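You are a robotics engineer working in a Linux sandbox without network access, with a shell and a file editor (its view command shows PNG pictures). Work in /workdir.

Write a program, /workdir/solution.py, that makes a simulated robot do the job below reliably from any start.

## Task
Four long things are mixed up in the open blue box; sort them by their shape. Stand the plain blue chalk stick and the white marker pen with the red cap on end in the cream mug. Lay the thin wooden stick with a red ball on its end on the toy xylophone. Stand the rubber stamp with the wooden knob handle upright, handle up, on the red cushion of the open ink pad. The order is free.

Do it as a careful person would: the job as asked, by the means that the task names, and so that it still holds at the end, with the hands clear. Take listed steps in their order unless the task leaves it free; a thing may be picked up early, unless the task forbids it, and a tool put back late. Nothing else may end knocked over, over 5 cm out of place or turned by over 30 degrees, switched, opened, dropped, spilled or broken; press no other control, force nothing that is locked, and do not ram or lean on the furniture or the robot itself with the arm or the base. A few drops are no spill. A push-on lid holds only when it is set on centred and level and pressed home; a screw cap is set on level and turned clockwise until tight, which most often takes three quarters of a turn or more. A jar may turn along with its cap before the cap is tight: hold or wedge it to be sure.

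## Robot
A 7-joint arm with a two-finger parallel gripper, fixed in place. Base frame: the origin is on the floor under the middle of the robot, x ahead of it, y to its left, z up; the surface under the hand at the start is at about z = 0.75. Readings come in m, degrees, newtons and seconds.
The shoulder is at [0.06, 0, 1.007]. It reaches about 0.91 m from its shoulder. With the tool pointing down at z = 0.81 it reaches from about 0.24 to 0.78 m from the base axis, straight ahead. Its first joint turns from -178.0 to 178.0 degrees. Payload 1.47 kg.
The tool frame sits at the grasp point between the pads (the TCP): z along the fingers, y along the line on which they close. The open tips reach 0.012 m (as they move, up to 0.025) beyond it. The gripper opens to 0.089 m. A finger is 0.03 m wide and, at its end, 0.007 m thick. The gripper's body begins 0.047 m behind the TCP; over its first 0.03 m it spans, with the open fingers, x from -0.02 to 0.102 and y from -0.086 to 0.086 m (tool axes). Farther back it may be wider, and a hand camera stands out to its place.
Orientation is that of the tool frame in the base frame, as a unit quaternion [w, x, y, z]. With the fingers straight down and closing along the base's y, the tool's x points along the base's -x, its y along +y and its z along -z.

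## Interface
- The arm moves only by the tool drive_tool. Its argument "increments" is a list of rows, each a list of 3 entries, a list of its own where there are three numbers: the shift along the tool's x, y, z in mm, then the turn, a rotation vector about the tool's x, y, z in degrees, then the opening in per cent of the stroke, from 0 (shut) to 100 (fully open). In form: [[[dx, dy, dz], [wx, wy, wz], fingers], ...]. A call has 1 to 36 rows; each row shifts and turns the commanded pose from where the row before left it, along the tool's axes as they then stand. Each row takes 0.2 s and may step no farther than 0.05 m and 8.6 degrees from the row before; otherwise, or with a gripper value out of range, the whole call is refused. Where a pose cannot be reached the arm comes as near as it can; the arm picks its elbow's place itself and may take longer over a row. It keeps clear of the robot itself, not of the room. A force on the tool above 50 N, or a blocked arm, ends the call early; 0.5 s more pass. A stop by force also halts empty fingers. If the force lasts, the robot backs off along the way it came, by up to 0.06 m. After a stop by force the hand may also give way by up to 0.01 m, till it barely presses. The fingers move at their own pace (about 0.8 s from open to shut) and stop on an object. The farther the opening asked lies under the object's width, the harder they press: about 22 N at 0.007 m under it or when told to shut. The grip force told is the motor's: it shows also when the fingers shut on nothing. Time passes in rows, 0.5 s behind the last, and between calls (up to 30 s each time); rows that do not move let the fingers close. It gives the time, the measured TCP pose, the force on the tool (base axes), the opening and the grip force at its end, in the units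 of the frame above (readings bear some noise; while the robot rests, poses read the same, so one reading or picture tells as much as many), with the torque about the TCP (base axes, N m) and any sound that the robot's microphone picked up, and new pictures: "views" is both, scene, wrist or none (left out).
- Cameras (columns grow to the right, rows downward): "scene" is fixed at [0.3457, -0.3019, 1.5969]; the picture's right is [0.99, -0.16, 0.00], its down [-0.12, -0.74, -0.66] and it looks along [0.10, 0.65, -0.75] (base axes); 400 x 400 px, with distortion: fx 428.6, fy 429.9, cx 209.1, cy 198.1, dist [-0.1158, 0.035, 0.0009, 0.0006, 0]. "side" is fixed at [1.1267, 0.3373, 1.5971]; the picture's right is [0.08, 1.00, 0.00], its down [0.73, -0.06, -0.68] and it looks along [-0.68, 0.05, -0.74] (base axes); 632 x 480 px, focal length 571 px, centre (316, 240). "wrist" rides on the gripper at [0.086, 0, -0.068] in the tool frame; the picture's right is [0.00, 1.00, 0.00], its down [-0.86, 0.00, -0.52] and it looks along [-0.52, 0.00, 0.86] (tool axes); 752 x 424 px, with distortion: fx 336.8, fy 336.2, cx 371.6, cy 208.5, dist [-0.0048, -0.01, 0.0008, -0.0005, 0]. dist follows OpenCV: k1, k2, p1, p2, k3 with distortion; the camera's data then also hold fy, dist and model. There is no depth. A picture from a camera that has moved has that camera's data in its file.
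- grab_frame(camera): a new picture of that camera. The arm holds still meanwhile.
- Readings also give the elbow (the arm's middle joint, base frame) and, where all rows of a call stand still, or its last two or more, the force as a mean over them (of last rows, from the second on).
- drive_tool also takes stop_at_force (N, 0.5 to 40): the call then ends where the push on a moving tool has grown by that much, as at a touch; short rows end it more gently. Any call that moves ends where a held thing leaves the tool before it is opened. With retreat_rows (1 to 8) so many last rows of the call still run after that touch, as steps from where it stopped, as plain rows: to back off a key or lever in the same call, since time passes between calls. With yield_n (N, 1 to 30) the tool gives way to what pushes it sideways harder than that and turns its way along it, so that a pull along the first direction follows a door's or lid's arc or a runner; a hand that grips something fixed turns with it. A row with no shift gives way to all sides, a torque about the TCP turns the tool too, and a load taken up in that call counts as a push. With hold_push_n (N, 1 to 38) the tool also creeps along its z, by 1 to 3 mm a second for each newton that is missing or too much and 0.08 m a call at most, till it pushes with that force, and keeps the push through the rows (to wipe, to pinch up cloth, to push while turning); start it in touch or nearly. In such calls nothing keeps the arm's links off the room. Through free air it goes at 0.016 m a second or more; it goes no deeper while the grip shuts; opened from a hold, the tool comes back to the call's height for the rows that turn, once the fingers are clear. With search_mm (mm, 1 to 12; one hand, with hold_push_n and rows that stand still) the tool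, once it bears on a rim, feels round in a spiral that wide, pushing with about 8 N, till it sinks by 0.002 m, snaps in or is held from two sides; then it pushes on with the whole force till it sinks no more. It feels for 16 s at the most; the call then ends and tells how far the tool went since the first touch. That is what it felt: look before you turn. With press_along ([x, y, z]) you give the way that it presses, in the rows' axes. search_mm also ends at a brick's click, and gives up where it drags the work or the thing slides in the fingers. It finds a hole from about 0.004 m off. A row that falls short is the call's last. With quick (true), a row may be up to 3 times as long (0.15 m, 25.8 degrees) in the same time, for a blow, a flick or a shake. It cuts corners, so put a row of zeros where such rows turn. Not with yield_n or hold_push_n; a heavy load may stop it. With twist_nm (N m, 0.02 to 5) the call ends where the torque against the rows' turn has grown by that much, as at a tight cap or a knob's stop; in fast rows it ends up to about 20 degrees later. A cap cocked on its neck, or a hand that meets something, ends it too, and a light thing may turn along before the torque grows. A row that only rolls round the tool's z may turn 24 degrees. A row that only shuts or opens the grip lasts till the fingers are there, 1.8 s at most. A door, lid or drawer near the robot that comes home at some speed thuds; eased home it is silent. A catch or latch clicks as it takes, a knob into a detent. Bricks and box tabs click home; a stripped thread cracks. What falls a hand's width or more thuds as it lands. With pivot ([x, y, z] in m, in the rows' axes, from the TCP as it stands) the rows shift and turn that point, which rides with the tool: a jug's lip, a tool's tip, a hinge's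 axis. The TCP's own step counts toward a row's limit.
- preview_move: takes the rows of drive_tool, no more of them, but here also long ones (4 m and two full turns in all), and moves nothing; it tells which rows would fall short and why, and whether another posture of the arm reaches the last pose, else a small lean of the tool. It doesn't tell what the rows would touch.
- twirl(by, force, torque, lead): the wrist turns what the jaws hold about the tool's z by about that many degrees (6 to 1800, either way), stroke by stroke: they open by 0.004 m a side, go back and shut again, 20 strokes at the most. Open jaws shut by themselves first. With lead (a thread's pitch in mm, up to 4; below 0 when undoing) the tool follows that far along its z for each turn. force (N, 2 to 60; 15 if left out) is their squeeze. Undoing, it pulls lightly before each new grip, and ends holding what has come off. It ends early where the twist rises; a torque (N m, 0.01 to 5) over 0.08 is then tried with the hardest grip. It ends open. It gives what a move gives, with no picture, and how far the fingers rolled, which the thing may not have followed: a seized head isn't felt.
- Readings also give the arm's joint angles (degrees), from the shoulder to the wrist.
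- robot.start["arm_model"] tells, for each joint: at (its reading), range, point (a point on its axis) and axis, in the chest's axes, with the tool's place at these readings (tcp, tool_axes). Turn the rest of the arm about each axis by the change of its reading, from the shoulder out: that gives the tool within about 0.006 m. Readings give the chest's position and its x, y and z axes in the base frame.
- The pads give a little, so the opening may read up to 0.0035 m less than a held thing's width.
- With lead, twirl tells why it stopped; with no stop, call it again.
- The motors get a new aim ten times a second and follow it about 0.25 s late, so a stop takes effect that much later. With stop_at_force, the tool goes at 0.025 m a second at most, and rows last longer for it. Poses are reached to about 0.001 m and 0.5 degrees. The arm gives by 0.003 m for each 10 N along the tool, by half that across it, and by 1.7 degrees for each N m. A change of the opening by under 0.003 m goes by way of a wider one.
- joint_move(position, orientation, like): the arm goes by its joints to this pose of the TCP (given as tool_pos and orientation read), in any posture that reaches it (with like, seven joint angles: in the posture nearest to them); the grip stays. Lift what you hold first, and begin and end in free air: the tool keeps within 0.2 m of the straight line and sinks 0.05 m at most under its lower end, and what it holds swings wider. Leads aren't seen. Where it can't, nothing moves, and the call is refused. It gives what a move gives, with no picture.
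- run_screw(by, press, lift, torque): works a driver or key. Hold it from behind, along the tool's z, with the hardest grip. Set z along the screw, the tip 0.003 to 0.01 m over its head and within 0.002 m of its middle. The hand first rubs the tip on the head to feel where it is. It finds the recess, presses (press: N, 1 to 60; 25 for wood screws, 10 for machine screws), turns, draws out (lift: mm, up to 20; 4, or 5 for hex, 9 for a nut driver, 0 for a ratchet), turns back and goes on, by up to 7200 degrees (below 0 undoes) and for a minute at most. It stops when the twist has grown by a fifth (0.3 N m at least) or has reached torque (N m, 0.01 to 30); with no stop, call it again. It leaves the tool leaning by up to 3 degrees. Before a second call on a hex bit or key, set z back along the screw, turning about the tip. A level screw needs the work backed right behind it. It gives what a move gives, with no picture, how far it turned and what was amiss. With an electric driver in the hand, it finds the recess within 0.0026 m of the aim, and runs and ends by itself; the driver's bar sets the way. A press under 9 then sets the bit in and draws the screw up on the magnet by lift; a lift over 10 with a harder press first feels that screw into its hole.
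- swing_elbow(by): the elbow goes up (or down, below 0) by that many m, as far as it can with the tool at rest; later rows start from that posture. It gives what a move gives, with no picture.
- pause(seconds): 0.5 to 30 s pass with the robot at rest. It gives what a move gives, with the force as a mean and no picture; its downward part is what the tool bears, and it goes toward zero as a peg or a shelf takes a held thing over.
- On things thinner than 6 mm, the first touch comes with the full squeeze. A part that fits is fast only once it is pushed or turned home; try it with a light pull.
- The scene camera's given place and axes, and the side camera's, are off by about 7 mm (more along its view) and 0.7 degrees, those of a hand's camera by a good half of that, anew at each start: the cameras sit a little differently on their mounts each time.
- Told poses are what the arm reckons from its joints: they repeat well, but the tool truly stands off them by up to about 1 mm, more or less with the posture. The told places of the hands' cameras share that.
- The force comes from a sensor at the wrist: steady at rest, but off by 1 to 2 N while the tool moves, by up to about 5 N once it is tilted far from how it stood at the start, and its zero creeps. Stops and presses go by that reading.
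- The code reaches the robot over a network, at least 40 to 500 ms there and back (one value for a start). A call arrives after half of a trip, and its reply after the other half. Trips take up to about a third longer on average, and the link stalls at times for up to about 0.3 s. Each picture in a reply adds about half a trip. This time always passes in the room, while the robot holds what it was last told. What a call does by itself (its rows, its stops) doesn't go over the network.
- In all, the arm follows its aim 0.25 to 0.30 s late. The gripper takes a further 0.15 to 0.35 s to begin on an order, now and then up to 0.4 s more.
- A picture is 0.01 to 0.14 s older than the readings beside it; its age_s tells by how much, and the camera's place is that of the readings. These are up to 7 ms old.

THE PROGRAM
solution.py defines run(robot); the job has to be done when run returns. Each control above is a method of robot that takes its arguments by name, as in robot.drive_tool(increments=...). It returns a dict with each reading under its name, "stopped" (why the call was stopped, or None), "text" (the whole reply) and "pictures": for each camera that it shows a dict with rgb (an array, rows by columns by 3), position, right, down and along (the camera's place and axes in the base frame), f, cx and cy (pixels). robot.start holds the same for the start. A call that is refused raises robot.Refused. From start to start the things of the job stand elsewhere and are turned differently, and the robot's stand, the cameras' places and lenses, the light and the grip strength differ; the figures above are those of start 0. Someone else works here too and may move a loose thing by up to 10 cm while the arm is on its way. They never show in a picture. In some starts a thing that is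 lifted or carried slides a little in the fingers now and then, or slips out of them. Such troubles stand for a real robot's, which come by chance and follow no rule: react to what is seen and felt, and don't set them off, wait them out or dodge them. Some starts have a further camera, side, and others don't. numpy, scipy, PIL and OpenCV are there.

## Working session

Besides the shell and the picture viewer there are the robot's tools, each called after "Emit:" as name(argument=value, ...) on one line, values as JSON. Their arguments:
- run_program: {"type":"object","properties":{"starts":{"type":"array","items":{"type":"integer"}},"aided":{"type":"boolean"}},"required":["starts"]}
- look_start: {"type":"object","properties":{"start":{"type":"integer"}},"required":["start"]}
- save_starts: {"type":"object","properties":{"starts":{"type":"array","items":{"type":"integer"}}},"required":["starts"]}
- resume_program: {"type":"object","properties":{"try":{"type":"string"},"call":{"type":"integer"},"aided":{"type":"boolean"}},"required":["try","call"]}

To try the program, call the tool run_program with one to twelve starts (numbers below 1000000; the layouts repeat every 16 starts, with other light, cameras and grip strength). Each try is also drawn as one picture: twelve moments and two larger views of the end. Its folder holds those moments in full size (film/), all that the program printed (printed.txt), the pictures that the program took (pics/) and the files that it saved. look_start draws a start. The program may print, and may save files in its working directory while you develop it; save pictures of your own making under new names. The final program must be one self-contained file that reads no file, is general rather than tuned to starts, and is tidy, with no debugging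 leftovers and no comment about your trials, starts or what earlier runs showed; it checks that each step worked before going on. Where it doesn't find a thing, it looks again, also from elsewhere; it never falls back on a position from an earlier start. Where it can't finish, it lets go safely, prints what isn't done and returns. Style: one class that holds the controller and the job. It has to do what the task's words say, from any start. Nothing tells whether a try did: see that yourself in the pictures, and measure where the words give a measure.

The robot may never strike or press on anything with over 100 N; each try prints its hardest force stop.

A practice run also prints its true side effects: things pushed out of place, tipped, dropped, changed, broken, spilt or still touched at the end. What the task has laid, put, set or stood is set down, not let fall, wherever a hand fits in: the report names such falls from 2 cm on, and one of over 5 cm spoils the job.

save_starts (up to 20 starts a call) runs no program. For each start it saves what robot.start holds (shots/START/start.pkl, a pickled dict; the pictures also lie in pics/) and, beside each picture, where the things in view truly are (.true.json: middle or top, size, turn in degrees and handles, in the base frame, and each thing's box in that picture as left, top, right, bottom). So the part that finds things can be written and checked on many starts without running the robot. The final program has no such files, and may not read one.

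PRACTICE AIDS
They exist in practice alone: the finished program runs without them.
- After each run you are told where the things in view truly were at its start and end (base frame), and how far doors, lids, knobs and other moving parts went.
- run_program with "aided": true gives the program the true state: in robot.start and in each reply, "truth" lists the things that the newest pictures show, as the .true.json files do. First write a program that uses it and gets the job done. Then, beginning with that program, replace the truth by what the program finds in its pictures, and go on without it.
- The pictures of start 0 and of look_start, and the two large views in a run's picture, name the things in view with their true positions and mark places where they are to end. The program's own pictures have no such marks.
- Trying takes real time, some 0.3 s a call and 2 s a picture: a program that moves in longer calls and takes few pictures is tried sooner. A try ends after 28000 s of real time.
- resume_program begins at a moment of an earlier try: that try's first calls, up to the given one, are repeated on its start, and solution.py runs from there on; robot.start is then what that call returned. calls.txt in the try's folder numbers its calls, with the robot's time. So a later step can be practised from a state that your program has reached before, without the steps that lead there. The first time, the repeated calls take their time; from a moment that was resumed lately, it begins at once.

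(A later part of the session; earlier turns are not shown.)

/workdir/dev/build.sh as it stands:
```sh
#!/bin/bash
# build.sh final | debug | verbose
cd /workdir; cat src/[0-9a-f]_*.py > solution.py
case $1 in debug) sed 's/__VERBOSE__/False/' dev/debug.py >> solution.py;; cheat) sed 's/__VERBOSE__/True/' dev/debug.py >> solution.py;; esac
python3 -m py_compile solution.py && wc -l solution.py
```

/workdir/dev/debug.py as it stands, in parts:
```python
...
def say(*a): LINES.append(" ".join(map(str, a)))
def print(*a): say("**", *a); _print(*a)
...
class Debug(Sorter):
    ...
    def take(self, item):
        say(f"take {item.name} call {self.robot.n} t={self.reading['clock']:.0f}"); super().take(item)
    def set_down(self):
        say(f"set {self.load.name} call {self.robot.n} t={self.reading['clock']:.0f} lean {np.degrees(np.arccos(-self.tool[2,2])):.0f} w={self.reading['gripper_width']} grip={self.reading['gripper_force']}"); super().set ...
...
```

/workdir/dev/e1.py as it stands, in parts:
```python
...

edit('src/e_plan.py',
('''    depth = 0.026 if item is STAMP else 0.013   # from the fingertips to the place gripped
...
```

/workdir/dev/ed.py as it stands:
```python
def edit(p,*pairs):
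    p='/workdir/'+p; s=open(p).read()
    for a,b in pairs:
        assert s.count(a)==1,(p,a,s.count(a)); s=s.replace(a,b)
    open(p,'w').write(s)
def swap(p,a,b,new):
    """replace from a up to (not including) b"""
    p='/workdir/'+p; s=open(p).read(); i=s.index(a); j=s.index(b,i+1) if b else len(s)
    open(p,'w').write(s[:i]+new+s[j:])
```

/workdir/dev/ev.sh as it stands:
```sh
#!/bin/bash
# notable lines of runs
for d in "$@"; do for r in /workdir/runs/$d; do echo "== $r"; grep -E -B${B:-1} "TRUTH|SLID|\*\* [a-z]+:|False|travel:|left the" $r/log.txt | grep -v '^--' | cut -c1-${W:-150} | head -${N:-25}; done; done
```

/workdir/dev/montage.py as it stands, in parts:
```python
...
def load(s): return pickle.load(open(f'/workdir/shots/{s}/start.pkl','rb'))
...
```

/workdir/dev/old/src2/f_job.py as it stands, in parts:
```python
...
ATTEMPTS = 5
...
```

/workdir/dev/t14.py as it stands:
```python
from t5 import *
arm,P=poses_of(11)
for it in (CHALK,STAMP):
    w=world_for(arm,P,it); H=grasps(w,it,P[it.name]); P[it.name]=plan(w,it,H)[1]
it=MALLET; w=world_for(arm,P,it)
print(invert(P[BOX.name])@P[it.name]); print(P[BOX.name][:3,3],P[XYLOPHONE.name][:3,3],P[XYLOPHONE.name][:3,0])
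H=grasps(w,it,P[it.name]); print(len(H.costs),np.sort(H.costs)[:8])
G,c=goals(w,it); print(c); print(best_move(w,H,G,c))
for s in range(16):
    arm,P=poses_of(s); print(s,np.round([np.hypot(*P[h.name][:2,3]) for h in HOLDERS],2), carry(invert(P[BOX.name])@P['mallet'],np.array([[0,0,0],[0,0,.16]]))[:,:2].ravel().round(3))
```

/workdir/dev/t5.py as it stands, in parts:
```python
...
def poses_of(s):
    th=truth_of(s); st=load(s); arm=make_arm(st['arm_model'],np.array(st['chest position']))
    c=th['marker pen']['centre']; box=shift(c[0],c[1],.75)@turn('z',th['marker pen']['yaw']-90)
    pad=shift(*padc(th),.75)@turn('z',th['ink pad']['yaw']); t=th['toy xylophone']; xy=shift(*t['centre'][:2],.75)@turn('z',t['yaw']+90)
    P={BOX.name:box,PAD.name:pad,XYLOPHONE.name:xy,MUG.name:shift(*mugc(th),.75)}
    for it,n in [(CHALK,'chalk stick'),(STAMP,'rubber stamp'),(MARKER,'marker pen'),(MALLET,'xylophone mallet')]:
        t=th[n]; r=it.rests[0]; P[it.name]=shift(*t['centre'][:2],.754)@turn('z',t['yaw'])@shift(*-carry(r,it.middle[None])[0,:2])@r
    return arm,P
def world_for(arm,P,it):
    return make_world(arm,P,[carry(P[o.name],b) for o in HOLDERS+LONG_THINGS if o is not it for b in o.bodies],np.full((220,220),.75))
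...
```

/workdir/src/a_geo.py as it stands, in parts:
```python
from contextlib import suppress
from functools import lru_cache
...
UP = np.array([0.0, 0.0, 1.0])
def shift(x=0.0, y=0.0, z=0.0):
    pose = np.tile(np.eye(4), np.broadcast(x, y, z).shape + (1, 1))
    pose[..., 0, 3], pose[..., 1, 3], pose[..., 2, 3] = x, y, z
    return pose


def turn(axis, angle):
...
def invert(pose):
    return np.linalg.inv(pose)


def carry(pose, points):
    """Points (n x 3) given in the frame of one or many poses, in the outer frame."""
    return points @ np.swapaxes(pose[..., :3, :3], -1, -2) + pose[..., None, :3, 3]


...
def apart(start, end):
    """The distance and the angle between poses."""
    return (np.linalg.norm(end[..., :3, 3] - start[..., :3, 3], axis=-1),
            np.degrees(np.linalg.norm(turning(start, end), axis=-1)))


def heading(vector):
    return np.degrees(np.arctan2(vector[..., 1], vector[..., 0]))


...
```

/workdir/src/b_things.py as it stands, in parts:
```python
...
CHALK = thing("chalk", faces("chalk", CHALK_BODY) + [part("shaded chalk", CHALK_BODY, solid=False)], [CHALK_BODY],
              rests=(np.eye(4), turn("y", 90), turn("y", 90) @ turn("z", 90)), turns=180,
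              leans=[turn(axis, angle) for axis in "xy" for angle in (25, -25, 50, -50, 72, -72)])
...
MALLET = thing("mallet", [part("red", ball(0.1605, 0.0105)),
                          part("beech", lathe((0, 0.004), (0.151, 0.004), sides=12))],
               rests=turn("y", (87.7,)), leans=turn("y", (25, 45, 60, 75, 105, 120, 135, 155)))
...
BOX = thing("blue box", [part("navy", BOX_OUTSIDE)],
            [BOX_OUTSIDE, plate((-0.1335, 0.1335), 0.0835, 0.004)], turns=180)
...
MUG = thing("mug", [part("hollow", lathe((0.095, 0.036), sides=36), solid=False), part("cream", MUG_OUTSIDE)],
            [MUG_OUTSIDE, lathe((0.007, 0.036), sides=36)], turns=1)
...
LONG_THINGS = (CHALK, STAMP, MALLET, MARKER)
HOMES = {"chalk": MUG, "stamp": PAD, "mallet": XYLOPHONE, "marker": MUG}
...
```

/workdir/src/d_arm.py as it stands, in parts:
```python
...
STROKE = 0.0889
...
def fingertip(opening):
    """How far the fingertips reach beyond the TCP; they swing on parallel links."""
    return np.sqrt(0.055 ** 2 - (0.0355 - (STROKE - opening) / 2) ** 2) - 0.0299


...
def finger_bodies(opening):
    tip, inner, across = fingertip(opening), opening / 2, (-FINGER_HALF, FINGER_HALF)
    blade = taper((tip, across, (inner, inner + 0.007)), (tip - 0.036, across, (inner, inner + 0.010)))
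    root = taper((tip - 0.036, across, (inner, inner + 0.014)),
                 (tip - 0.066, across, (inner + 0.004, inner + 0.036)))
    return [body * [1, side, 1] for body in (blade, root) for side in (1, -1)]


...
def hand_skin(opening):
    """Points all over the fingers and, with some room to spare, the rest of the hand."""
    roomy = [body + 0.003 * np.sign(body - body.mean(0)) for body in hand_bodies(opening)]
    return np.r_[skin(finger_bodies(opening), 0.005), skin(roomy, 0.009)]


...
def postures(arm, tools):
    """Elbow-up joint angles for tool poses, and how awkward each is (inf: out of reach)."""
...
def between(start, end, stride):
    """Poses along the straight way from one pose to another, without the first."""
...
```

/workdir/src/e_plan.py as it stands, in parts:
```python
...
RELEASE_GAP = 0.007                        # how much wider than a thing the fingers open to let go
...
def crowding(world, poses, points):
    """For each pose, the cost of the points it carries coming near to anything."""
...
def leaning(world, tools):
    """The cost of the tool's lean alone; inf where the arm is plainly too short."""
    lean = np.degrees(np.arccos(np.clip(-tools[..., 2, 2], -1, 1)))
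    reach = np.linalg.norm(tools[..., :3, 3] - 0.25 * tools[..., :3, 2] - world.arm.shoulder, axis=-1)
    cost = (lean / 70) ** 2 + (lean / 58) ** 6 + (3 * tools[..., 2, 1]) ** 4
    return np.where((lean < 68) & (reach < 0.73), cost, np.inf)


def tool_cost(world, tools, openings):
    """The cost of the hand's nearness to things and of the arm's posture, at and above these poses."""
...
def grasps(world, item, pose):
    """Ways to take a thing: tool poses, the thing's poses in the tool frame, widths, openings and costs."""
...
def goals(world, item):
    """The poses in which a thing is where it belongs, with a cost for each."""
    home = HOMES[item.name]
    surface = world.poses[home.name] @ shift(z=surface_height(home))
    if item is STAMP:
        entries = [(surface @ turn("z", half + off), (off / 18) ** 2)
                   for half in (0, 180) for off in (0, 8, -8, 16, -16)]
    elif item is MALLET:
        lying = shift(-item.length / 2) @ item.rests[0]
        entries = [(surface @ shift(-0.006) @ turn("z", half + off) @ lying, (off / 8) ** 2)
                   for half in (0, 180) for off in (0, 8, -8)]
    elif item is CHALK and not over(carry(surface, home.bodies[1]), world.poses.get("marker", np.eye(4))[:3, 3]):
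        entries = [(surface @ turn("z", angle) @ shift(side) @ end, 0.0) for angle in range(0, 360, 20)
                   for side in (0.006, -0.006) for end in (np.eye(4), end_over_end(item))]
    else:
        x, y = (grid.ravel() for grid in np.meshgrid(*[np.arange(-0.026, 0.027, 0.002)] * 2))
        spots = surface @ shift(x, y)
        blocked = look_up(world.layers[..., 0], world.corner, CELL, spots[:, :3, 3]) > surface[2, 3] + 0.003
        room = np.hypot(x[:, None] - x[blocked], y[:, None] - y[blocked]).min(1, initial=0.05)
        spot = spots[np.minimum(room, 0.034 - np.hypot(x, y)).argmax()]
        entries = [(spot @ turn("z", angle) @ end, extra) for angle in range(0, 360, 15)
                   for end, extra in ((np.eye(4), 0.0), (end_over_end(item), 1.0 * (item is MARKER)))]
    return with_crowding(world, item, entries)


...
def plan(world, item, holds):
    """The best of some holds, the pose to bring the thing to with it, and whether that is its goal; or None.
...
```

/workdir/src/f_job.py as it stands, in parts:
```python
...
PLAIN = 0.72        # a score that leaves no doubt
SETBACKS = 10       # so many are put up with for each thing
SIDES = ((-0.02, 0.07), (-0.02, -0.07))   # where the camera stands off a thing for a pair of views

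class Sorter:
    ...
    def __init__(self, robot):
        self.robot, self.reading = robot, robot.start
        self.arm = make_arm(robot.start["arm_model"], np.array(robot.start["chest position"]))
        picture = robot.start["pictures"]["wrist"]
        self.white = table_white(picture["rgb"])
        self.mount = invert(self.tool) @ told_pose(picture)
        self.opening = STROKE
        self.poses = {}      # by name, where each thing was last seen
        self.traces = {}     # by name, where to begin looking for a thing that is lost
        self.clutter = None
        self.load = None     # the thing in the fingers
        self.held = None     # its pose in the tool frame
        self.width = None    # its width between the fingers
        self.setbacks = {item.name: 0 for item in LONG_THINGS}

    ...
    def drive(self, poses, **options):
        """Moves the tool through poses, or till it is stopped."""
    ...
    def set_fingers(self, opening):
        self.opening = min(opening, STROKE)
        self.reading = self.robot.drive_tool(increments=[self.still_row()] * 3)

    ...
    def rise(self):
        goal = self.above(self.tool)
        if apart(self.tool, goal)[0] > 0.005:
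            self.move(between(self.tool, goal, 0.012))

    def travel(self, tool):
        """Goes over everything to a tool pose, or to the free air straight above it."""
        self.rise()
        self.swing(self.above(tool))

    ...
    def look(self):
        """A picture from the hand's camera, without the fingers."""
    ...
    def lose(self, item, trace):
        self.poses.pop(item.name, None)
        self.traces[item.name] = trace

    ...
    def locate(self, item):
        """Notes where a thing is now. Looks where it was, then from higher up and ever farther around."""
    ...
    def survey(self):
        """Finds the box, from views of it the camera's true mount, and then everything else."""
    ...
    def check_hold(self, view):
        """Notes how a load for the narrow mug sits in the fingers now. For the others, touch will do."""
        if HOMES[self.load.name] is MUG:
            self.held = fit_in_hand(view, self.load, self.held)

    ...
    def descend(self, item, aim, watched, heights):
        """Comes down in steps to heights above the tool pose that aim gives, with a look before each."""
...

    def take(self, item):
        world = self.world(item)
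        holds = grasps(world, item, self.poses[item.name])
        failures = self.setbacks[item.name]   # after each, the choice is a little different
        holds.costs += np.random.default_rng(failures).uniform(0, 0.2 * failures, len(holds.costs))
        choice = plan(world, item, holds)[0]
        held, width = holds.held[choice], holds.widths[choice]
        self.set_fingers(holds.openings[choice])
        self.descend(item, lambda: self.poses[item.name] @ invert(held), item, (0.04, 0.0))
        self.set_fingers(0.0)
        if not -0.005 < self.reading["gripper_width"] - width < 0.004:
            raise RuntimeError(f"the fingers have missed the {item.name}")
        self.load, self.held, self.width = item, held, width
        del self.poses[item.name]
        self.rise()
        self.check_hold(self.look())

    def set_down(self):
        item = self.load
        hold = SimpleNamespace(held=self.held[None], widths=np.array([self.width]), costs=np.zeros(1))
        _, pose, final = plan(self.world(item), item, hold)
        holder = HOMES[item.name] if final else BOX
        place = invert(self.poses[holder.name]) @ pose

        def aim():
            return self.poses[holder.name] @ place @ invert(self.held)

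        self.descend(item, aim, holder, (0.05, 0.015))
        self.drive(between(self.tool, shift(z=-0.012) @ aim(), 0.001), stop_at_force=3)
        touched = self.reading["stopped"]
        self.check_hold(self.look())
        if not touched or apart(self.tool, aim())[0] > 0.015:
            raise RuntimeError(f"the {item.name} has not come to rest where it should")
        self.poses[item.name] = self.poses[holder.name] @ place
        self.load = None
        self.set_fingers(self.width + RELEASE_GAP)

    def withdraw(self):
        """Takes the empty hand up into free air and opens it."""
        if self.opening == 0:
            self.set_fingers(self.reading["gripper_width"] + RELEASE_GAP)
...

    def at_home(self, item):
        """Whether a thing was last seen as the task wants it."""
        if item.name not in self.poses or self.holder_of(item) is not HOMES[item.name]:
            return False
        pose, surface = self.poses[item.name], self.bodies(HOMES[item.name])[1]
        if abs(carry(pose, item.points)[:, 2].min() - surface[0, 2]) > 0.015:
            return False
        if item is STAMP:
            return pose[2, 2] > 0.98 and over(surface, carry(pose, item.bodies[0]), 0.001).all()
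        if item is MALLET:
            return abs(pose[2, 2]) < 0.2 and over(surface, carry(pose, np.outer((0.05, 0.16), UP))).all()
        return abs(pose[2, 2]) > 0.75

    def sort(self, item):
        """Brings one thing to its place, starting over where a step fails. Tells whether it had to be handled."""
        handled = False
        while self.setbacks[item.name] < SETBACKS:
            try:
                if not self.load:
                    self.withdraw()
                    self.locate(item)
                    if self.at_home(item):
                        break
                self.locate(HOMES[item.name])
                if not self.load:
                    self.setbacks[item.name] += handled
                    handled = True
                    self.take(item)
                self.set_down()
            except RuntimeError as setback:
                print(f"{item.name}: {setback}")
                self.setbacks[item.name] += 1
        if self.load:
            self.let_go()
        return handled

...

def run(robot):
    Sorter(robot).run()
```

View /workdir/runs/013_start11/pics/000_side.png

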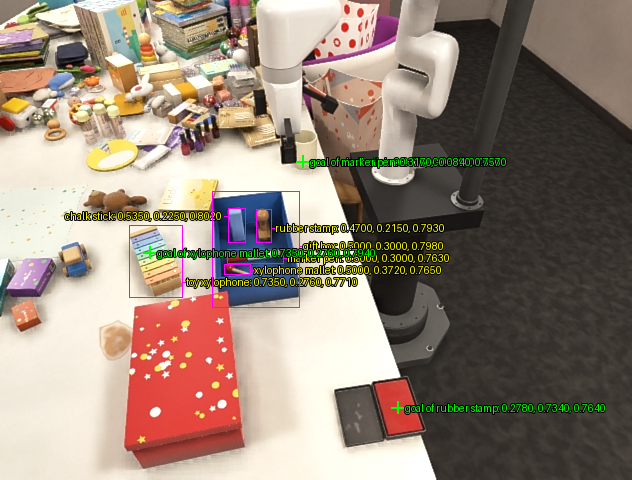

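```bash
cd /workdir/dev; cat >> t14.py <<'E'
arm,P=poses_of(11); w=world_for(arm,P,MALLET)
print([t for t in json.load(open('/workdir/shots/11/pics/000_side.true.json'))['things'] if 'xylophone'in t['name']])
for i in np.argsort(H.costs)[:5]:
  for g in G[[0,3]]:
    T=g@invert(H.held[i]); print(T[:3,3],T[:3,2],leaning(w,T[None]),crowding(w,T[None],hand_skin(.015)),postures(arm,T[None])[1],postures(arm,shift(z=.11)@T[None])[1],np.linalg.norm(T[:3,3]-.25*T[:3,2]-arm.shoulder).round(3))
E
OMP_NUM_THREADS=1 python3 t14.py | tail -11 | cut -c1-420
```

```text
[{'name': 'xylophone mallet', 'centre': [0.5, 0.372, 0.765], 'size': [0.171, 0.021, 0.022], 'yaw': -32.0, 'tilt': 0, 'foot_top_z': [0.754, 0.776], 'box': [224, 264, 250, 274]}, {'name': 'toy xylophone', 'centre': [0.735, 0.276, 0.771], 'size': [0.079, 0.193, 0.042], 'yaw': -161.0, 'tilt': 0, 'foot_top_z': [0.75, 0.792], 'box': [129, 225, 182, 297]}]
[0.7421 0.2645 0.8237] [ 0.0895 -0.2598 -0.9615] [inf] [0.] [inf] [inf] 0.74
[0.724  0.2988 0.8237] [-0.0895  0.2598 -0.9615] [0.0523] [0.] [inf] [inf] 0.727
[0.7339 0.2791 0.8201] [-0.0897  0.2606 -0.9613] [inf] [0.] [inf] [inf] 0.73
[0.7322 0.2842 0.8201] [ 0.0897 -0.2606 -0.9613] [inf] [0.] [inf] [inf] 0.74
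[0.7459 0.2443 0.8208] [ 0.1324 -0.3846 -0.9135] [inf] [0.] [inf] [inf] 0.737
[0.7202 0.3191 0.8208] [-0.1324  0.3846 -0.9135] [0.1226] [0.] [inf] [inf] 0.729
[0.7442 0.2583 0.8237] [-0.09    0.2614 -0.961 ] [inf] [0.] [inf] [inf] 0.735
[0.7219 0.305  0.8237] [ 0.09   -0.2614 -0.961 ] [inf] [0.] [inf] [inf] 0.741
[0.7419 0.2645 0.8229] [ 0.0895 -0.2598 -0.9615] [inf] [0.] [inf] [inf] 0.739
[0.7242 0.2989 0.8229] [-0.0895  0.2598 -0.9615] [0.0523] [0.] [inf] [inf] 0.727
```

```bash
cd /workdir; cat > /tmp/e.py <<'E'
import sys; sys.path.insert(0,'/workdir/dev')
from ed import *
swap('src/e_plan.py','        lying = shift(-item.length / 2)','    elif item is CHALK and not','''        along = [(off, item.length / 2, (off / 10) ** 2) for off in (0, 8, -8, 16, -16)]
        across = [(off, 0.105, 4.0) for off in (70, 90, 110)]
        entries = [(surface @ shift(-0.006) @ turn("z", half + off) @ shift(-middle) @ item.rests[0] @ turn("z", roll),
                    cost + (roll / 20) ** 2)
                   for half in (0, 180) for off, middle, cost in along + across for roll in (0, 12, -12, 24, -24)]
''')
open('/workdir/src/e_plan.py','a').write('''

def drag_path(world, item, pose, random):
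    """Tool poses along which shut fingers, pressed on one end of a thing, swing it out into the open; or None."""
    heights = carry(pose, item.points)[:, 2]
    ends = carry(pose, np.outer((0.012, item.length - 0.012), UP))
    tilts = np.array([turn("z", yaw) @ turn("y", pitch) @ turn("x", 180 + roll) for yaw in range(0, 360, 15)
                      for pitch in (0, 12, -12) for roll in (0, 20, -20)])
    tips = carry(tilts, np.concatenate(finger_bodies(0.0)))[..., 2].min(1)
    best = np.inf, None
    for end, pivot in (ends, ends[::-1]):
        top = heights[np.linalg.norm((carry(pose, item.points) - end)[:, :2], axis=1) < 0.025].max()
        for side in (1, -1):
            angles = side * np.linspace(0, 50, 21)
            swings = shift(*pivot) @ turn("z", angles) @ shift(*-pivot)
            behind = -side * 0.01 * turn("z", heading(end - pivot))[:3, 1]   # so that a round thing rolls far
            spot = (end + behind)[:2] - fingertip(0.0) * tilts[:, :2, 2]
            tools = shift(*spot.T, top - tips) @ tilts
            costs = random.uniform(0, 1, len(tools)) + 4 * leaning(world, tools)
            for swing in swings[::5]:
                some = np.isfinite(costs)
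                costs[some] += tool_cost(world, swing @ tools[some], np.zeros(some.sum())) / 3
            cost = costs.min() + grasps(world, item, swings[-1] @ pose).costs.min(initial=5.0)
            if cost < best[0]:
                best = cost, swings @ tools[costs.argmin()]
    return best[1]
''')
edit('src/a_geo.py',("import suppress","import contextmanager, suppress"))
edit('src/f_job.py',
("SETBACKS = 10       # so many are put up with for each thing\n","ROUNDS, ATTEMPTS = 4, 6   # how often the things are gone through, and each is tried in a round\n"),
("        self.setbacks = {item","        self.origin = None   # the tool's pose where it was taken\n        self.setbacks = {item"))
swap('src/f_job.py','    def take(','    def at_home','''    def take(self, item):
        """Lifts a thing out with a hold that serves to put it away. False if there is no such hold."""
        world = self.world(item)
        holds = grasps(world, item, self.poses[item.name])
        failures = self.setbacks[item.name]   # after each, the choice is a little different
        holds.costs += np.random.default_rng(failures).uniform(0, min(0.2 * failures, 2), len(holds.costs))
        move = plan(world, item, holds)
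        if not move:
            return False
        grip, width = invert(self.poses[item.name]) @ holds.tools[move[0]], holds.widths[move[0]]
        self.set_fingers(holds.openings[move[0]])
        self.descend(item, lambda: self.poses[item.name] @ grip, item, (0.04, 0.0))
        self.set_fingers(0.0)
        if not -0.005 < self.reading["gripper_width"] - width < 0.004:
            raise RuntimeError(f"the fingers have missed the {item.name}")
        self.load, self.held, self.width, self.origin = item, holds.held[move[0]], width, self.tool
        del self.poses[item.name]
        self.rise()
        self.check_hold(self.look())
        return True

    def drag(self, item):
        """Draws a thing that cannot be taken out into the open, with the tips of the shut fingers."""
        self.setbacks[item.name] += 1
        path = drag_path(self.world(item), item, self.poses[item.name], np.random.default_rng(self.setbacks[item.name]))
        if path is None:
            raise RuntimeError(f"the {item.name} cannot be got at")
        touch = invert(self.poses[item.name]) @ path[0]
        self.set_fingers(0.0)
        self.descend(item, lambda: self.poses[item.name] @ touch, item, (0.015,))
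        self.drive(between(self.tool, shift(z=-0.023) @ self.tool, 0.001), stop_at_force=4)
        if not self.reading["stopped"]:
            raise RuntimeError(f"the fingers have missed the {item.name}")
        self.move(shift(*(self.tool - path[0])[:3, 3] - 0.001 * UP) @ path, stop_at_force=15)

    def set_down(self):
        """Lowers the load to its goal, or to a stage on the way there, till it touches, and lets go."""
        item = self.load
        hold = SimpleNamespace(held=self.held[None], widths=np.array([self.width]), costs=np.zeros(1))
        move = plan(self.world(item), item, hold)
        if not move:
            raise RuntimeError(f"there is no clear way to set the {item.name} down")
        holder = HOMES[item.name] if move[2] else BOX
        place = invert(self.poses[holder.name]) @ move[1]

        def aim():
            return self.poses[holder.name] @ place @ invert(self.held)

        self.descend(item, aim, holder, (0.06, 0.025))
        self.drive(between(self.tool, shift(z=-0.012) @ aim(), 0.001), stop_at_force=3)
        touched = self.reading["stopped"]
        self.check_hold(self.look())
        if not touched or apart(self.tool, aim())[0] > (0.015 if holder is MUG else 0.03):
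            raise RuntimeError(f"the {item.name} has not come to rest where it should")
        self.poses[item.name] = self.poses[holder.name] @ place
        self.load = None
        self.set_fingers(self.width + RELEASE_GAP)

    def deliver(self, item):
        """Sets the load down; where that fails, it looks for the place anew and tries again."""
        for again in (False, True, True):
            with self.trying(item):
                if again:
                    self.locate(HOMES[item.name])
                self.set_down()
            if not self.load:
                break

    def withdraw(self):
        """Takes the hand up into free air, empty and open. A load is put back where it was taken."""
        if self.load:
            self.travel(self.origin)
            self.drive(between(self.tool, self.origin, 0.002), stop_at_force=3)
            self.lose(self.load, self.origin[:3, 3])
            self.load = None
        if self.opening == 0 and self.reading["gripper_width"] > 0.002:
            self.set_fingers(self.reading["gripper_width"] + RELEASE_GAP)
        self.rise()
        if self.opening < STROKE:
            self.set_fingers(STROKE)

''')
edit('src/f_job.py',("np.outer((0.05, 0.16), UP)","np.outer((0.08, 0.125), UP)"))
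swap('src/f_job.py','    def sort(','def run(robot)','''    @contextmanager
    def trying(self, item=None):
        """Tells of a step that fails, counts it against a thing, and goes on behind it."""
        try:
            yield
        except (RuntimeError, self.robot.Refused) as setback:
            print(f"setback: {setback}")
            if item:
                self.setbacks[item.name] += 1

    def sort(self, item, may_drag):
        """Brings one thing to its place, starting over where a step fails. True if it was there already."""
        for attempt in range(ATTEMPTS):
            with self.trying(item):
                self.withdraw()
                self.locate(item)
                if self.at_home(item):
                    return attempt == 0
                self.locate(HOMES[item.name])
                if self.take(item):
                    self.deliver(item)
                elif may_drag:
                    self.drag(item)
                else:
                    break
        return False

    def run(self):
        """Sorts all four things, round after round till one finds nothing left to do."""
        for round_number in range(ROUNDS):
            with self.trying():
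                if self.clutter is None:
                    self.survey()
                if all([self.sort(item, round_number > 0) for item in LONG_THINGS]):
                    break
        with self.trying():
            self.withdraw()
        undone = [item.name for item in LONG_THINGS if not self.at_home(item)]
        print(f"not done: {', '.join(undone)}" if undone else "all four things are in their places")


''')
edit('dev/debug.py',("super().take(item)\n","r = super().take(item)\n        if not r: say('** x: no plan')\n        return r\n    def drag(self, item):\n        say(f'** x: drag {item.name} call {self.robot.n}'); super().drag(item)\n"))
E
python3 /tmp/e.py; cd dev; OMP_NUM_THREADS=1 python3 t5.py 0 1 2 3 4 5 6 7 8 9 10 11 12 13 14 15 | grep -E "NO|^(11|7|1) mallet" | cut -c1-170; ./build.sh debug
```

```text
1 mallet 3.0 op 0.032 at 0.112 lean 20 up +0.3 q [  29   33    4  104   26   42 -138] 0.4 -> lean 16 up +0.3 q [ 29  53  -2  67 -10  48  40] 0.1 0.1+0.2s
7 mallet 2.6 op 0.032 at 0.106 lean 20 up +0.3 q [ 44  28  -5 117 -27  21  97] 0.3 -> lean 20 up +0.3 q [ 26  55   2  64   8  43 -64] 0.1 0.1+0.2s
11 mallet 2.6 op 0.032 at 0.106 lean 20 up +0.3 q [ 44  28  -5 117 -27  21  97] 0.3 -> lean 20 up +0.3 q [  18   51    3   69   17   49 -100] 0.2 0.1+0.2s
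1501 solution.py
```

Emit:
run_program(starts=[0,7,8,11,14,15], aided=true)

```text
start 0: the program ran to its end; ended at 448 s after 203 calls; force stops 0; side effects: none; picture: runs/014_start0/film.png
truly, at the start (base frame, m): chalk stick middle [0.485, 0.275, 0.802], turned -90.0 degrees; rubber stamp middle [0.42, 0.265, 0.793], turned -90.0 degrees; ink pad top [0.34, 0.74, 0.764], turned -135.0 degrees; marker pen middle [0.45, 0.35, 0.763], turned 0.0 degrees; xylophone mallet middle [0.45, 0.422, 0.765], turned -32.0 degrees; toy xylophone middle [0.653, 0.26, 0.771], turned -105.0 degrees; gift box middle [0.45, 0.35, 0.798], turned -90.0 degrees; mug middle [0.276, 0.163, 0.797], turned -74.0 degrees; gift box lid middle [0.599, 0.67, 0.839], turned -88.0 degrees
truly, at the end (base frame, m): chalk stick middle [0.276, 0.176, 0.805], turned -42.0 degrees; rubber stamp middle [0.337, 0.741, 0.803], turned -133.0 degrees; ink pad top [0.339, 0.739, 0.764], turned -135.0 degrees; marker pen middle [0.257, 0.196, 0.824], turned -93.0 degrees; xylophone mallet middle [0.648, 0.262, 0.802], turned -16.0 degrees; toy xylophone middle [0.653, 0.26, 0.771], turned -105.0 degrees; mug middle [0.276, 0.163, 0.797], turned -74.0 degrees; gift box middle [0.45, 0.35, 0.798], turned -90.0 degrees; song book middle [0.611, 0.07, 0.756], turned -102.0 degrees; rice cake bag middle [0.386, -0.239, 0.764], turned -167.0 degrees
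truly, parts that move: rear wheels turns from 0 (shut) to 360 (open) degrees: -0 at the start, -0 to -0 on the way, -0 at the end; front wheels turns from 0 (shut) to 360 (open) degrees: -0 at the start, -0 to -0 on the way, -0 at the end
all four things are in their places
end t 447.7 calls 203 pics 80 cpu 36

start 7: the program ran to its end; ended at 3465 s after 1678 calls; force stops 0; side effects: none; picture: runs/014_start7/film.png
truly, at the start (base frame, m): chalk stick middle [0.535, 0.225, 0.802], turned -90.0 degrees; mug top [0.296, -0.047, 0.757], turned -37.0 degrees; rubber stamp middle [0.47, 0.215, 0.793], turned -90.0 degrees; ink pad top [0.332, 0.387, 0.764], turned 10.0 degrees; marker pen middle [0.5, 0.3, 0.763], turned 0.0 degrees; xylophone mallet middle [0.5, 0.372, 0.765], turned -32.0 degrees; toy xylophone middle [0.734, 0.332, 0.771], turned 174.0 degrees; gift box middle [0.5, 0.3, 0.798], turned -90.0 degrees; ink pad middle [0.326, 0.423, 0.758], turned 10.0 degrees; song book middle [0.661, 0.02, 0.756], turned -102.0 degrees; mug middle [0.31, -0.058, 0.797], turned -37.0 degrees
truly, at the end (base frame, m): chalk stick middle [0.292, -0.053, 0.805], turned -106.0 degrees; mug top [0.295, -0.048, 0.757], turned -37.0 degrees; rubber stamp middle [0.332, 0.386, 0.803], turned 9.0 degrees; ink pad top [0.332, 0.387, 0.764], turned 10.0 degrees; marker pen middle [0.303, -0.028, 0.824], turned -154.0 degrees; xylophone mallet middle [0.726, 0.34, 0.799], turned 84.0 degrees; toy xylophone middle [0.734, 0.332, 0.771], turned 174.0 degrees; rice cake bag middle [0.502, -0.34, 0.791], turned 179.0 degrees; rice cake bag middle [0.38, -0.439, 0.783], turned -134.0 degrees; nail polish bottle cap middle [0.577, -0.289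, 0.795], turned -90.0 degrees; gift tag middle [0.481, -0.586, 0.828], its own corners [[0.515, -0.574, 0.828], [0.451, -0.566, 0.828], [0.447, -0.598, 0.828], [0.512, -0.606, 0.828]], 100% lying open; nail polish bottle cap middle [0.601, -0.268, 0.795], turned -90.0 degrees; rice cake bag middle [0.436, -0.289, 0.764], turned -167.0 degrees; teething ring middle [0.487, -0.433, 0.757], turned -90.0 degrees; biscuit pouch middle [0.445, -0.478, 0.762], turned -158.0 degrees; nail polish bottle middle [0.577, -0.289, 0.786], turned -90.0 degrees
truly, parts that move: rear wheels turns from 0 (shut) to 360 (open) degrees: -0 at the start, -0 to -0 on the way, -0 at the end; front wheels turns from 0 (shut) to 360 (open) degrees: -0 at the start, -0 to -0 on the way, -0 at the end
setback: the marker is not to be seen
setback: the marker is not to be seen
setback: the marker is not to be seen
setback: the marker is not to be seen
setback: the marker is not to be seen
setback: the marker is not to be seen
setback: the marker is not to be seen
setback: the marker is not to be seen
setback: the marker is not to be seen
setback: the marker is not to be seen
setback: the marker is not to be seen
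setback: the marker is not to be seen
setback: the marker is not to be seen
setback: the marker is not to be seen
setback: the marker is not to be seen
setback: the marker is not to be seen
setback: the marker is not to be seen
setback: the marker is not to be seen
setback: the marker is not to be seen
setback: the marker is not to be seen
setback: the marker is not to be seen
setback: the marker is not to be seen
not done: marker
end t 3464.8 calls 1515 pics 673 cpu 489

start 8: the program ran to its end; ended at 675 s after 362 calls; force stops 0; side effects: none; picture: runs/014_start8/film.png
truly, at the start (base frame, m): chalk stick middle [0.485, 0.225, 0.802], turned -90.0 degrees; rubber stamp middle [0.42, 0.215, 0.793], turned -90.0 degrees; ink pad top [0.375, 0.609, 0.764], turned -112.0 degrees; marker pen middle [0.45, 0.3, 0.763], turned 0.0 degrees; xylophone mallet middle [0.45, 0.372, 0.765], turned -32.0 degrees; toy xylophone middle [0.641, 0.319, 0.771], turned 0.0 degrees; mug middle [0.238, 0.102, 0.797], turned 73.0 degrees; gift box middle [0.45, 0.3, 0.798], turned -90.0 degrees; song book middle [0.611, 0.02, 0.756], turned -102.0 degrees; nail polish bottle cap middle [0.581, -0.217, 0.795], turned -90.0 degrees; nail polish bottle cap middle [0.623, -0.205, 0.795], turned -90.0 degrees
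truly, at the end (base frame, m): chalk stick middle [0.24, 0.079, 0.805], turned -57.0 degrees; mug top [0.235, 0.083, 0.757], turned 72.0 degrees; rubber stamp middle [0.372, 0.611, 0.803], turned 68.0 degrees; ink pad top [0.375, 0.609, 0.764], turned -112.0 degrees; marker pen middle [0.448, 0.189, 0.762], turned -5.0 degrees; xylophone mallet middle [0.645, 0.312, 0.798], turned -94.0 degrees; toy xylophone middle [0.641, 0.319, 0.771], turned 0.0 degrees; mug middle [0.24, 0.1, 0.797], turned 72.0 degrees; rice cake bag middle [0.386, -0.289, 0.764], turned -167.0 degrees; gift box middle [0.449, 0.303, 0.798], turned -91.0 degrees; song book middle [0.611, 0.02, 0.756], turned -102.0 degrees; nail polish bottle cap middle [0.581, -0.217, 0.795], turned -90.0 degrees; nail polish bottle cap middle [0.527, -0.289, 0.795], turned -90.0 degrees; nail polish bottle cap middle [0.551, -0.268, 0.795], turned -90.0 degrees; rice cake bag middle [0.452, -0.34, 0.791], turned 179.0 degrees; nail polish bottle cap middle [0.575, -0.247, 0.795], turned -90.0 degrees
truly, parts that move: rear wheels turns from 0 (shut) to 360 (open) degrees: -0 at the start, -0 to -0 on the way, -0 at the end; front wheels turns from 0 (shut) to 360 (open) degrees: -0 at the start, -0 to -0 on the way, -0 at the end; kitchen scale tare button slides from 0 (shut) to 2 (open) mm: -0 at the start, -0 to -0 on the way, -0 at the end
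setback: the mallet has slipped out
setback: the marker has moved
setback: the marker cannot be got at
setback: the marker cannot be got at
setback: the marker cannot be got at
setback: the marker cannot be got at
setback: the marker cannot be got at
setback: the marker cannot be got at
setback: the marker cannot be got at
setback: the marker cannot be got at
setback: the marker cannot be got at
setback: the marker cannot be got at
setback: the marker cannot be got at
setback: the marker cannot be got at
setback: the marker cannot be got at
setback: the marker cannot be got at
setback: the marker cannot be got at
setback: the marker cannot be got at
setback: the marker cannot be got at
setback: the marker cannot be got at
not done: marker
end t 675.4 calls 362 pics 164 cpu 66

start 11: the program ran to its end; ended at 401 s after 185 calls; force stops 0; side effects: none; picture: runs/014_start11/film.png
truly, at the start (base frame, m): chalk stick middle [0.535, 0.225, 0.802], turned -90.0 degrees; mug top [0.317, -0.084, 0.757], turned -28.0 degrees; rubber stamp middle [0.47, 0.215, 0.793], turned -90.0 degrees; ink pad top [0.278, 0.734, 0.764], turned -91.0 degrees; marker pen middle [0.5, 0.3, 0.763], turned 0.0 degrees; xylophone mallet middle [0.5, 0.372, 0.765], turned -32.0 degrees; toy xylophone middle [0.735, 0.276, 0.771], turned -161.0 degrees; gift box middle [0.5, 0.3, 0.798], turned -90.0 degrees
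truly, at the end (base frame, m): chalk stick middle [0.32, -0.079, 0.805], turned -114.0 degrees; mug top [0.317, -0.084, 0.757], turned -28.0 degrees; rubber stamp middle [0.278, 0.733, 0.803], turned 88.0 degrees; ink pad top [0.278, 0.734, 0.764], turned -91.0 degrees; marker pen middle [0.31, -0.103, 0.824], turned -77.0 degrees; xylophone mallet middle [0.735, 0.283, 0.802], turned -71.0 degrees; toy xylophone middle [0.735, 0.276, 0.771], turned -161.0 degrees; mug middle [0.333, -0.092, 0.797], turned -28.0 degrees; rice cake bag middle [0.436, -0.289, 0.764], turned -167.0 degrees; nail polish bottle cap middle [0.631, -0.217, 0.795], turned -90.0 degrees; nail polish bottle cap middle [0.577, -0.289, 0.795], turned -90.0 degrees; nail polish bottle cap middle [0.601, -0.268, 0.795], turned -90.0 degrees; rice cake bag middle [0.502, -0.34, 0.791], turned 179.0 degrees; song book middle [0.661, 0.02, 0.756], turned -102.0 degrees; nail polish bottle cap middle [0.625, -0.247, 0.795], turned -90.0 degrees; gift box middle [0.5, 0.3, 0.798], turned -90.0 degrees
truly, parts that move: rear wheels turns from 0 (shut) to 360 (open) degrees: -0 at the start, -0 to -0 on the way, -0 at the end; front wheels turns from 0 (shut) to 360 (open) degrees: -0 at the start, -0 to -0 on the way, -0 at the end
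all four things are in their places
end t 400.3 calls 177 pics 69 cpu 32

start 14: the program ran to its end; ended at 454 s after 204 calls; force stops 0; side effects: none; picture: runs/014_start14/film.png
truly, at the start (base frame, m): chalk stick middle [0.485, 0.275, 0.802], turned -90.0 degrees; rubber stamp middle [0.42, 0.265, 0.793], turned -90.0 degrees; ink pad top [0.326, 0.802, 0.764], turned 70.0 degrees; marker pen middle [0.45, 0.35, 0.763], turned 0.0 degrees; xylophone mallet middle [0.45, 0.422, 0.765], turned -32.0 degrees; toy xylophone middle [0.7, 0.31, 0.771], turned 152.0 degrees; gift box middle [0.45, 0.35, 0.798], turned -90.0 degrees; mug middle [0.391, 0.084, 0.797], turned -78.0 degrees; gift box lid middle [0.599, 0.67, 0.839], turned -88.0 degrees
truly, at the end (base frame, m): chalk stick middle [0.388, 0.107, 0.805], turned -86.0 degrees; rubber stamp middle [0.326, 0.804, 0.803], turned 85.0 degrees; ink pad top [0.326, 0.803, 0.764], turned 70.0 degrees; marker pen middle [0.388, 0.085, 0.824], turned 158.0 degrees; xylophone mallet middle [0.703, 0.315, 0.802], turned -118.0 degrees; toy xylophone middle [0.7, 0.31, 0.771], turned 152.0 degrees; mug middle [0.391, 0.084, 0.797], turned -78.0 degrees; nail polish bottle cap middle [0.581, -0.167, 0.795], turned -90.0 degrees; nail polish bottle cap middle [0.575, -0.197, 0.795], turned -90.0 degrees; nail polish bottle cap middle [0.551, -0.218, 0.795], turned -90.0 degrees; rice cake bag middle [0.386, -0.239, 0.764], turned -167.0 degrees; song book middle [0.611, 0.07, 0.756], turned -102.0 degrees; nail polish bottle cap middle [0.527, -0.239, 0.795], turned -90.0 degrees; nail polish bottle cap middle [0.623, -0.155, 0.795], turned -90.0 degrees; nail polish bottle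 middle [0.581, -0.167, 0.786], turned -90.0 degrees; nail polish bottle cap middle [0.608, -0.182, 0.795], turned -90.0 degrees
truly, parts that move: rear wheels turns from 0 (shut) to 360 (open) degrees: -0 at the start, -0 to -0 on the way, -0 at the end; front wheels turns from 0 (shut) to 360 (open) degrees: -0 at the start, -0 to -0 on the way, -0 at the end; kitchen scale tare button slides from 0 (shut) to 2 (open) mm: -0 at the start, -0 to -0 on the way, -0 at the end
all four things are in their places
end t 453.3 calls 203 pics 79 cpu 34

start 15: the program ran to its end; ended at 459 s after 219 calls; force stops 0; side effects: none; picture: runs/014_start15/film.png
truly, at the start (base frame, m): chalk stick middle [0.485, 0.225, 0.802], turned -90.0 degrees; mug top [0.252, 0.006, 0.757], turned 55.0 degrees; rubber stamp middle [0.42, 0.215, 0.793], turned -90.0 degrees; ink pad top [0.324, 0.665, 0.764], turned -41.0 degrees; marker pen middle [0.45, 0.3, 0.763], turned 0.0 degrees; xylophone mallet middle [0.45, 0.372, 0.765], turned -32.0 degrees; toy xylophone middle [0.703, 0.371, 0.771], turned -100.0 degrees; gift box middle [0.45, 0.3, 0.798], turned -90.0 degrees; mug middle [0.262, 0.021, 0.797], turned 55.0 degrees
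truly, at the end (base frame, m): chalk stick middle [0.252, 0.012, 0.805], turned -82.0 degrees; mug top [0.252, 0.006, 0.757], turned 55.0 degrees; rubber stamp middle [0.324, 0.659, 0.803], turned 138.0 degrees; ink pad top [0.325, 0.665, 0.764], turned -41.0 degrees; marker pen middle [0.262, -0.014, 0.824], turned 151.0 degrees; xylophone mallet middle [0.695, 0.372, 0.802], turned 170.0 degrees; toy xylophone middle [0.703, 0.371, 0.771], turned -100.0 degrees; mug middle [0.262, 0.021, 0.797], turned 55.0 degrees; gift box middle [0.45, 0.3, 0.798], turned -90.0 degrees; song book middle [0.611, 0.02, 0.756], turned -102.0 degrees; rice cake bag middle [0.386, -0.289, 0.764], turned -167.0 degrees
truly, parts that move: rear wheels turns from 0 (shut) to 360 (open) degrees: -0 at the start, -0 to -0 on the way, -0 at the end; front wheels turns from 0 (shut) to 360 (open) degrees: -0 at the start, -0 to -0 on the way, -0 at the end
all four things are in their places
end t 459.1 calls 215 pics 85 cpu 34
```

```bash
cd /workdir; N=14 dev/ev.sh 014_start0 014_start11 014_start14 014_start15; N=22 dev/ev.sh 014_start8; grep -n -A22 "set marker" runs/014_start7/log.txt | tail -24 | cut -c1-140
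```

```text
== /workdir/runs/014_start0
== /workdir/runs/014_start11
== /workdir/runs/014_start14
== /workdir/runs/014_start15
  find blue box v[0, 1] True 0.1s 0.52/1.00 [0.45  0.292 0.799] up 1.00 err [ 0.3 -7.6  0.5] tilt 0
  find mug v[2, 3, 4] False 0.1s 
  find marker v[10, 11] True 0.3s 0.88/1.00 [0.45  0.301 0.763] up 0.00 err [-0.3  0.9 -0. ] tilt 0
  find mug v[10, 11] False 0.1s 
  find mug v[12, 13] False 0.1s 
  find mug v[14, 15] False 0.1s 
  find mug v[16, 17] False 0.1s 
  find mug v[18, 19] False 0.1s 
== /workdir/runs/014_start8
  find blue box v[0, 1] True 0.1s 0.63/1.00 [0.448 0.302 0.799] up 1.00 err [-2.3  2.3  0.5] tilt 0
  find mug v[2, 3, 4] False 0.1s 
  find marker v[10, 11] True 0.3s 0.85/1.00 [0.451 0.301 0.763] up -0.00 err [ 1.4  0.7 -0. ] tilt 0
  find mug v[10, 11] False 0.1s 
  find mug v[12, 13] False 0.1s 
  find mug v[14, 15] False 0.1s 
  find mug v[16, 17] False 0.1s 
  find mug v[18, 19] False 0.1s 
  hold chalk v29 moved 25.6mm 48.0deg w=0.0198 err [-15.4 -15.6  11.1] tilt 1
  SLID chalk v29 base [ 15.4  15.6 -11.1] tool [22.8 -4.2  8.4] tilt 1 up 0.67
  confirm mallet v49 True 0.87/1.00 moved 0.3mm 0.0deg err [ 0.1 -0.7 -0. ] tilt 0
   [call 118 t=236.3] stopped: stopped in row 11: the held thing left the tool; t F=[0.6, -1.1, 0.3] w=0.0 z=0.8885
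** setback: the mallet has slipped out
  TRUTH xylophone mallet moved [-1. 22. -4.] between v49 and v50
  hold mallet v56 moved 0.0mm 0.0deg w=0.008 err [-1.1 -3.6  4.7] tilt 108
  SLID mallet v56 base [ 1.1  3.6 -4.7] tool [0.6 2.7 5.3] tilt 108 up 0.05
  hold mallet v57 moved 0.0mm 0.0deg w=0.008 err [-3.9 -0.4  4.9] tilt 120
  SLID mallet v57 base [ 3.9  0.4 -4.9] tool [0.4 3.9 4.9] tilt 120 up 0.04
  hold mallet v58 moved 0.0mm 0.0deg w=0.008 err [-3.6  0.3  5.2] tilt 120
  SLID mallet v58 base [ 3.6 -0.3 -5.2] tool [-0.3  3.6  5.3] tilt 120 up 0.04
  hold mallet v59 moved 0.0mm 0.0deg w=0.008 err [-3.4 -0.4  5.5] tilt 120
  SLID mallet v59 base [ 3.4  0.4 -5.5] tool [0.4 3.3 5.5] tilt 120 up 0.04
88-  hold marker v59 moved 0.0mm 0.0deg w=0.0199 err [-0.6  0.2 -0.3] tilt 1
89:set marker call 151 t=329 lean 32 w=0.0199 grip=28.2
90-  find chalk v[61] True 0.0s 0.84/1.00 [ 0.292 -0.052  0.805] up 1.00 err [0.  1.2 0. ] tilt 0
91-  find mug v[61] True 0.1s 0.77/0.72 [ 0.295 -0.048  0.798] up 1.00 err [0.1 0.3]
92-  hold marker v62 moved 0.0mm 0.0deg w=0.0199 err [ 0.1 -0.1  0.7] tilt 90
93-  hold marker v63 moved 0.0mm 0.0deg w=0.0199 err [-0.3 -0.5  0.4] tilt 90
94-   [call 164 t=364.1] stopped: stopped in row 29: the force on the tool changed b F=[-0.8, 0.2, 0.1] w=0.0199 z=0.882
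95-  hold marker v64 moved 0.0mm 0.0deg w=0.0199 err [-0.5 -0.1  1. ] tilt 90
96-  find mug v[65] True 0.0s 0.63/0.61 [ 0.295 -0.048  0.798] up 1.00 err [-0.1  0.1]
97-  find chalk v[65] True 0.0s 0.85/0.62 [ 0.292 -0.052  0.805] up 1.00 err [-0.1  0.7  0. ] tilt 0
98-  find marker v[65] False 0.1s 
99-  find marker v[66, 67] True 0.5s 0.87/0.75 [ 0.304 -0.029  0.824] up 1.00 err [ 1.1 -1.5  0.5] tilt 90
100-  find mug v[68] True 0.0s 0.65/0.58 [ 0.295 -0.048  0.798] up 1.00 err [-0.5 -0. ]
101-  find chalk v[68] True 0.0s 0.84/0.62 [ 0.291 -0.052  0.805] up 1.00 err [-0.6  0.7  0. ] tilt 0
102-  find marker v[68] False 0.1s 
103-  find marker v[69, 70] True 0.4s 0.85/0.85 [ 0.303 -0.028  0.824] up 1.00 err [ 0.2 -0.3  0.5] tilt 90
104-  find mug v[71] True 0.0s 0.68/0.55 [ 0.295 -0.048  0.798] up 1.00 err [-0.3  0. ]
105-  find chalk v[71] True 0.0s 0.83/0.62 [ 0.292 -0.052  0.805] up 1.00 err [-0.5  0.8  0. ] tilt 0
106-  find marker v[71] False 0.1s 
107-  find marker v[72, 73] False 2.0s 
108-  find marker v[74, 75] True 0.4s 0.92/0.95 [ 0.304 -0.029  0.825] up 1.00 err [ 0.6 -1.2  0.5] tilt 90
109-  find mug v[76] True 0.0s 0.66/0.58 [ 0.295 -0.047  0.798] up 1.00 err [0.  0.6]
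110-  find chalk v[76] True 0.0s 0.82/0.58 [ 0.292 -0.052  0.805] up 1.00 err [-0.1  1.1  0. ] tilt 0
111-  find marker v[76] False 0.1s 
```

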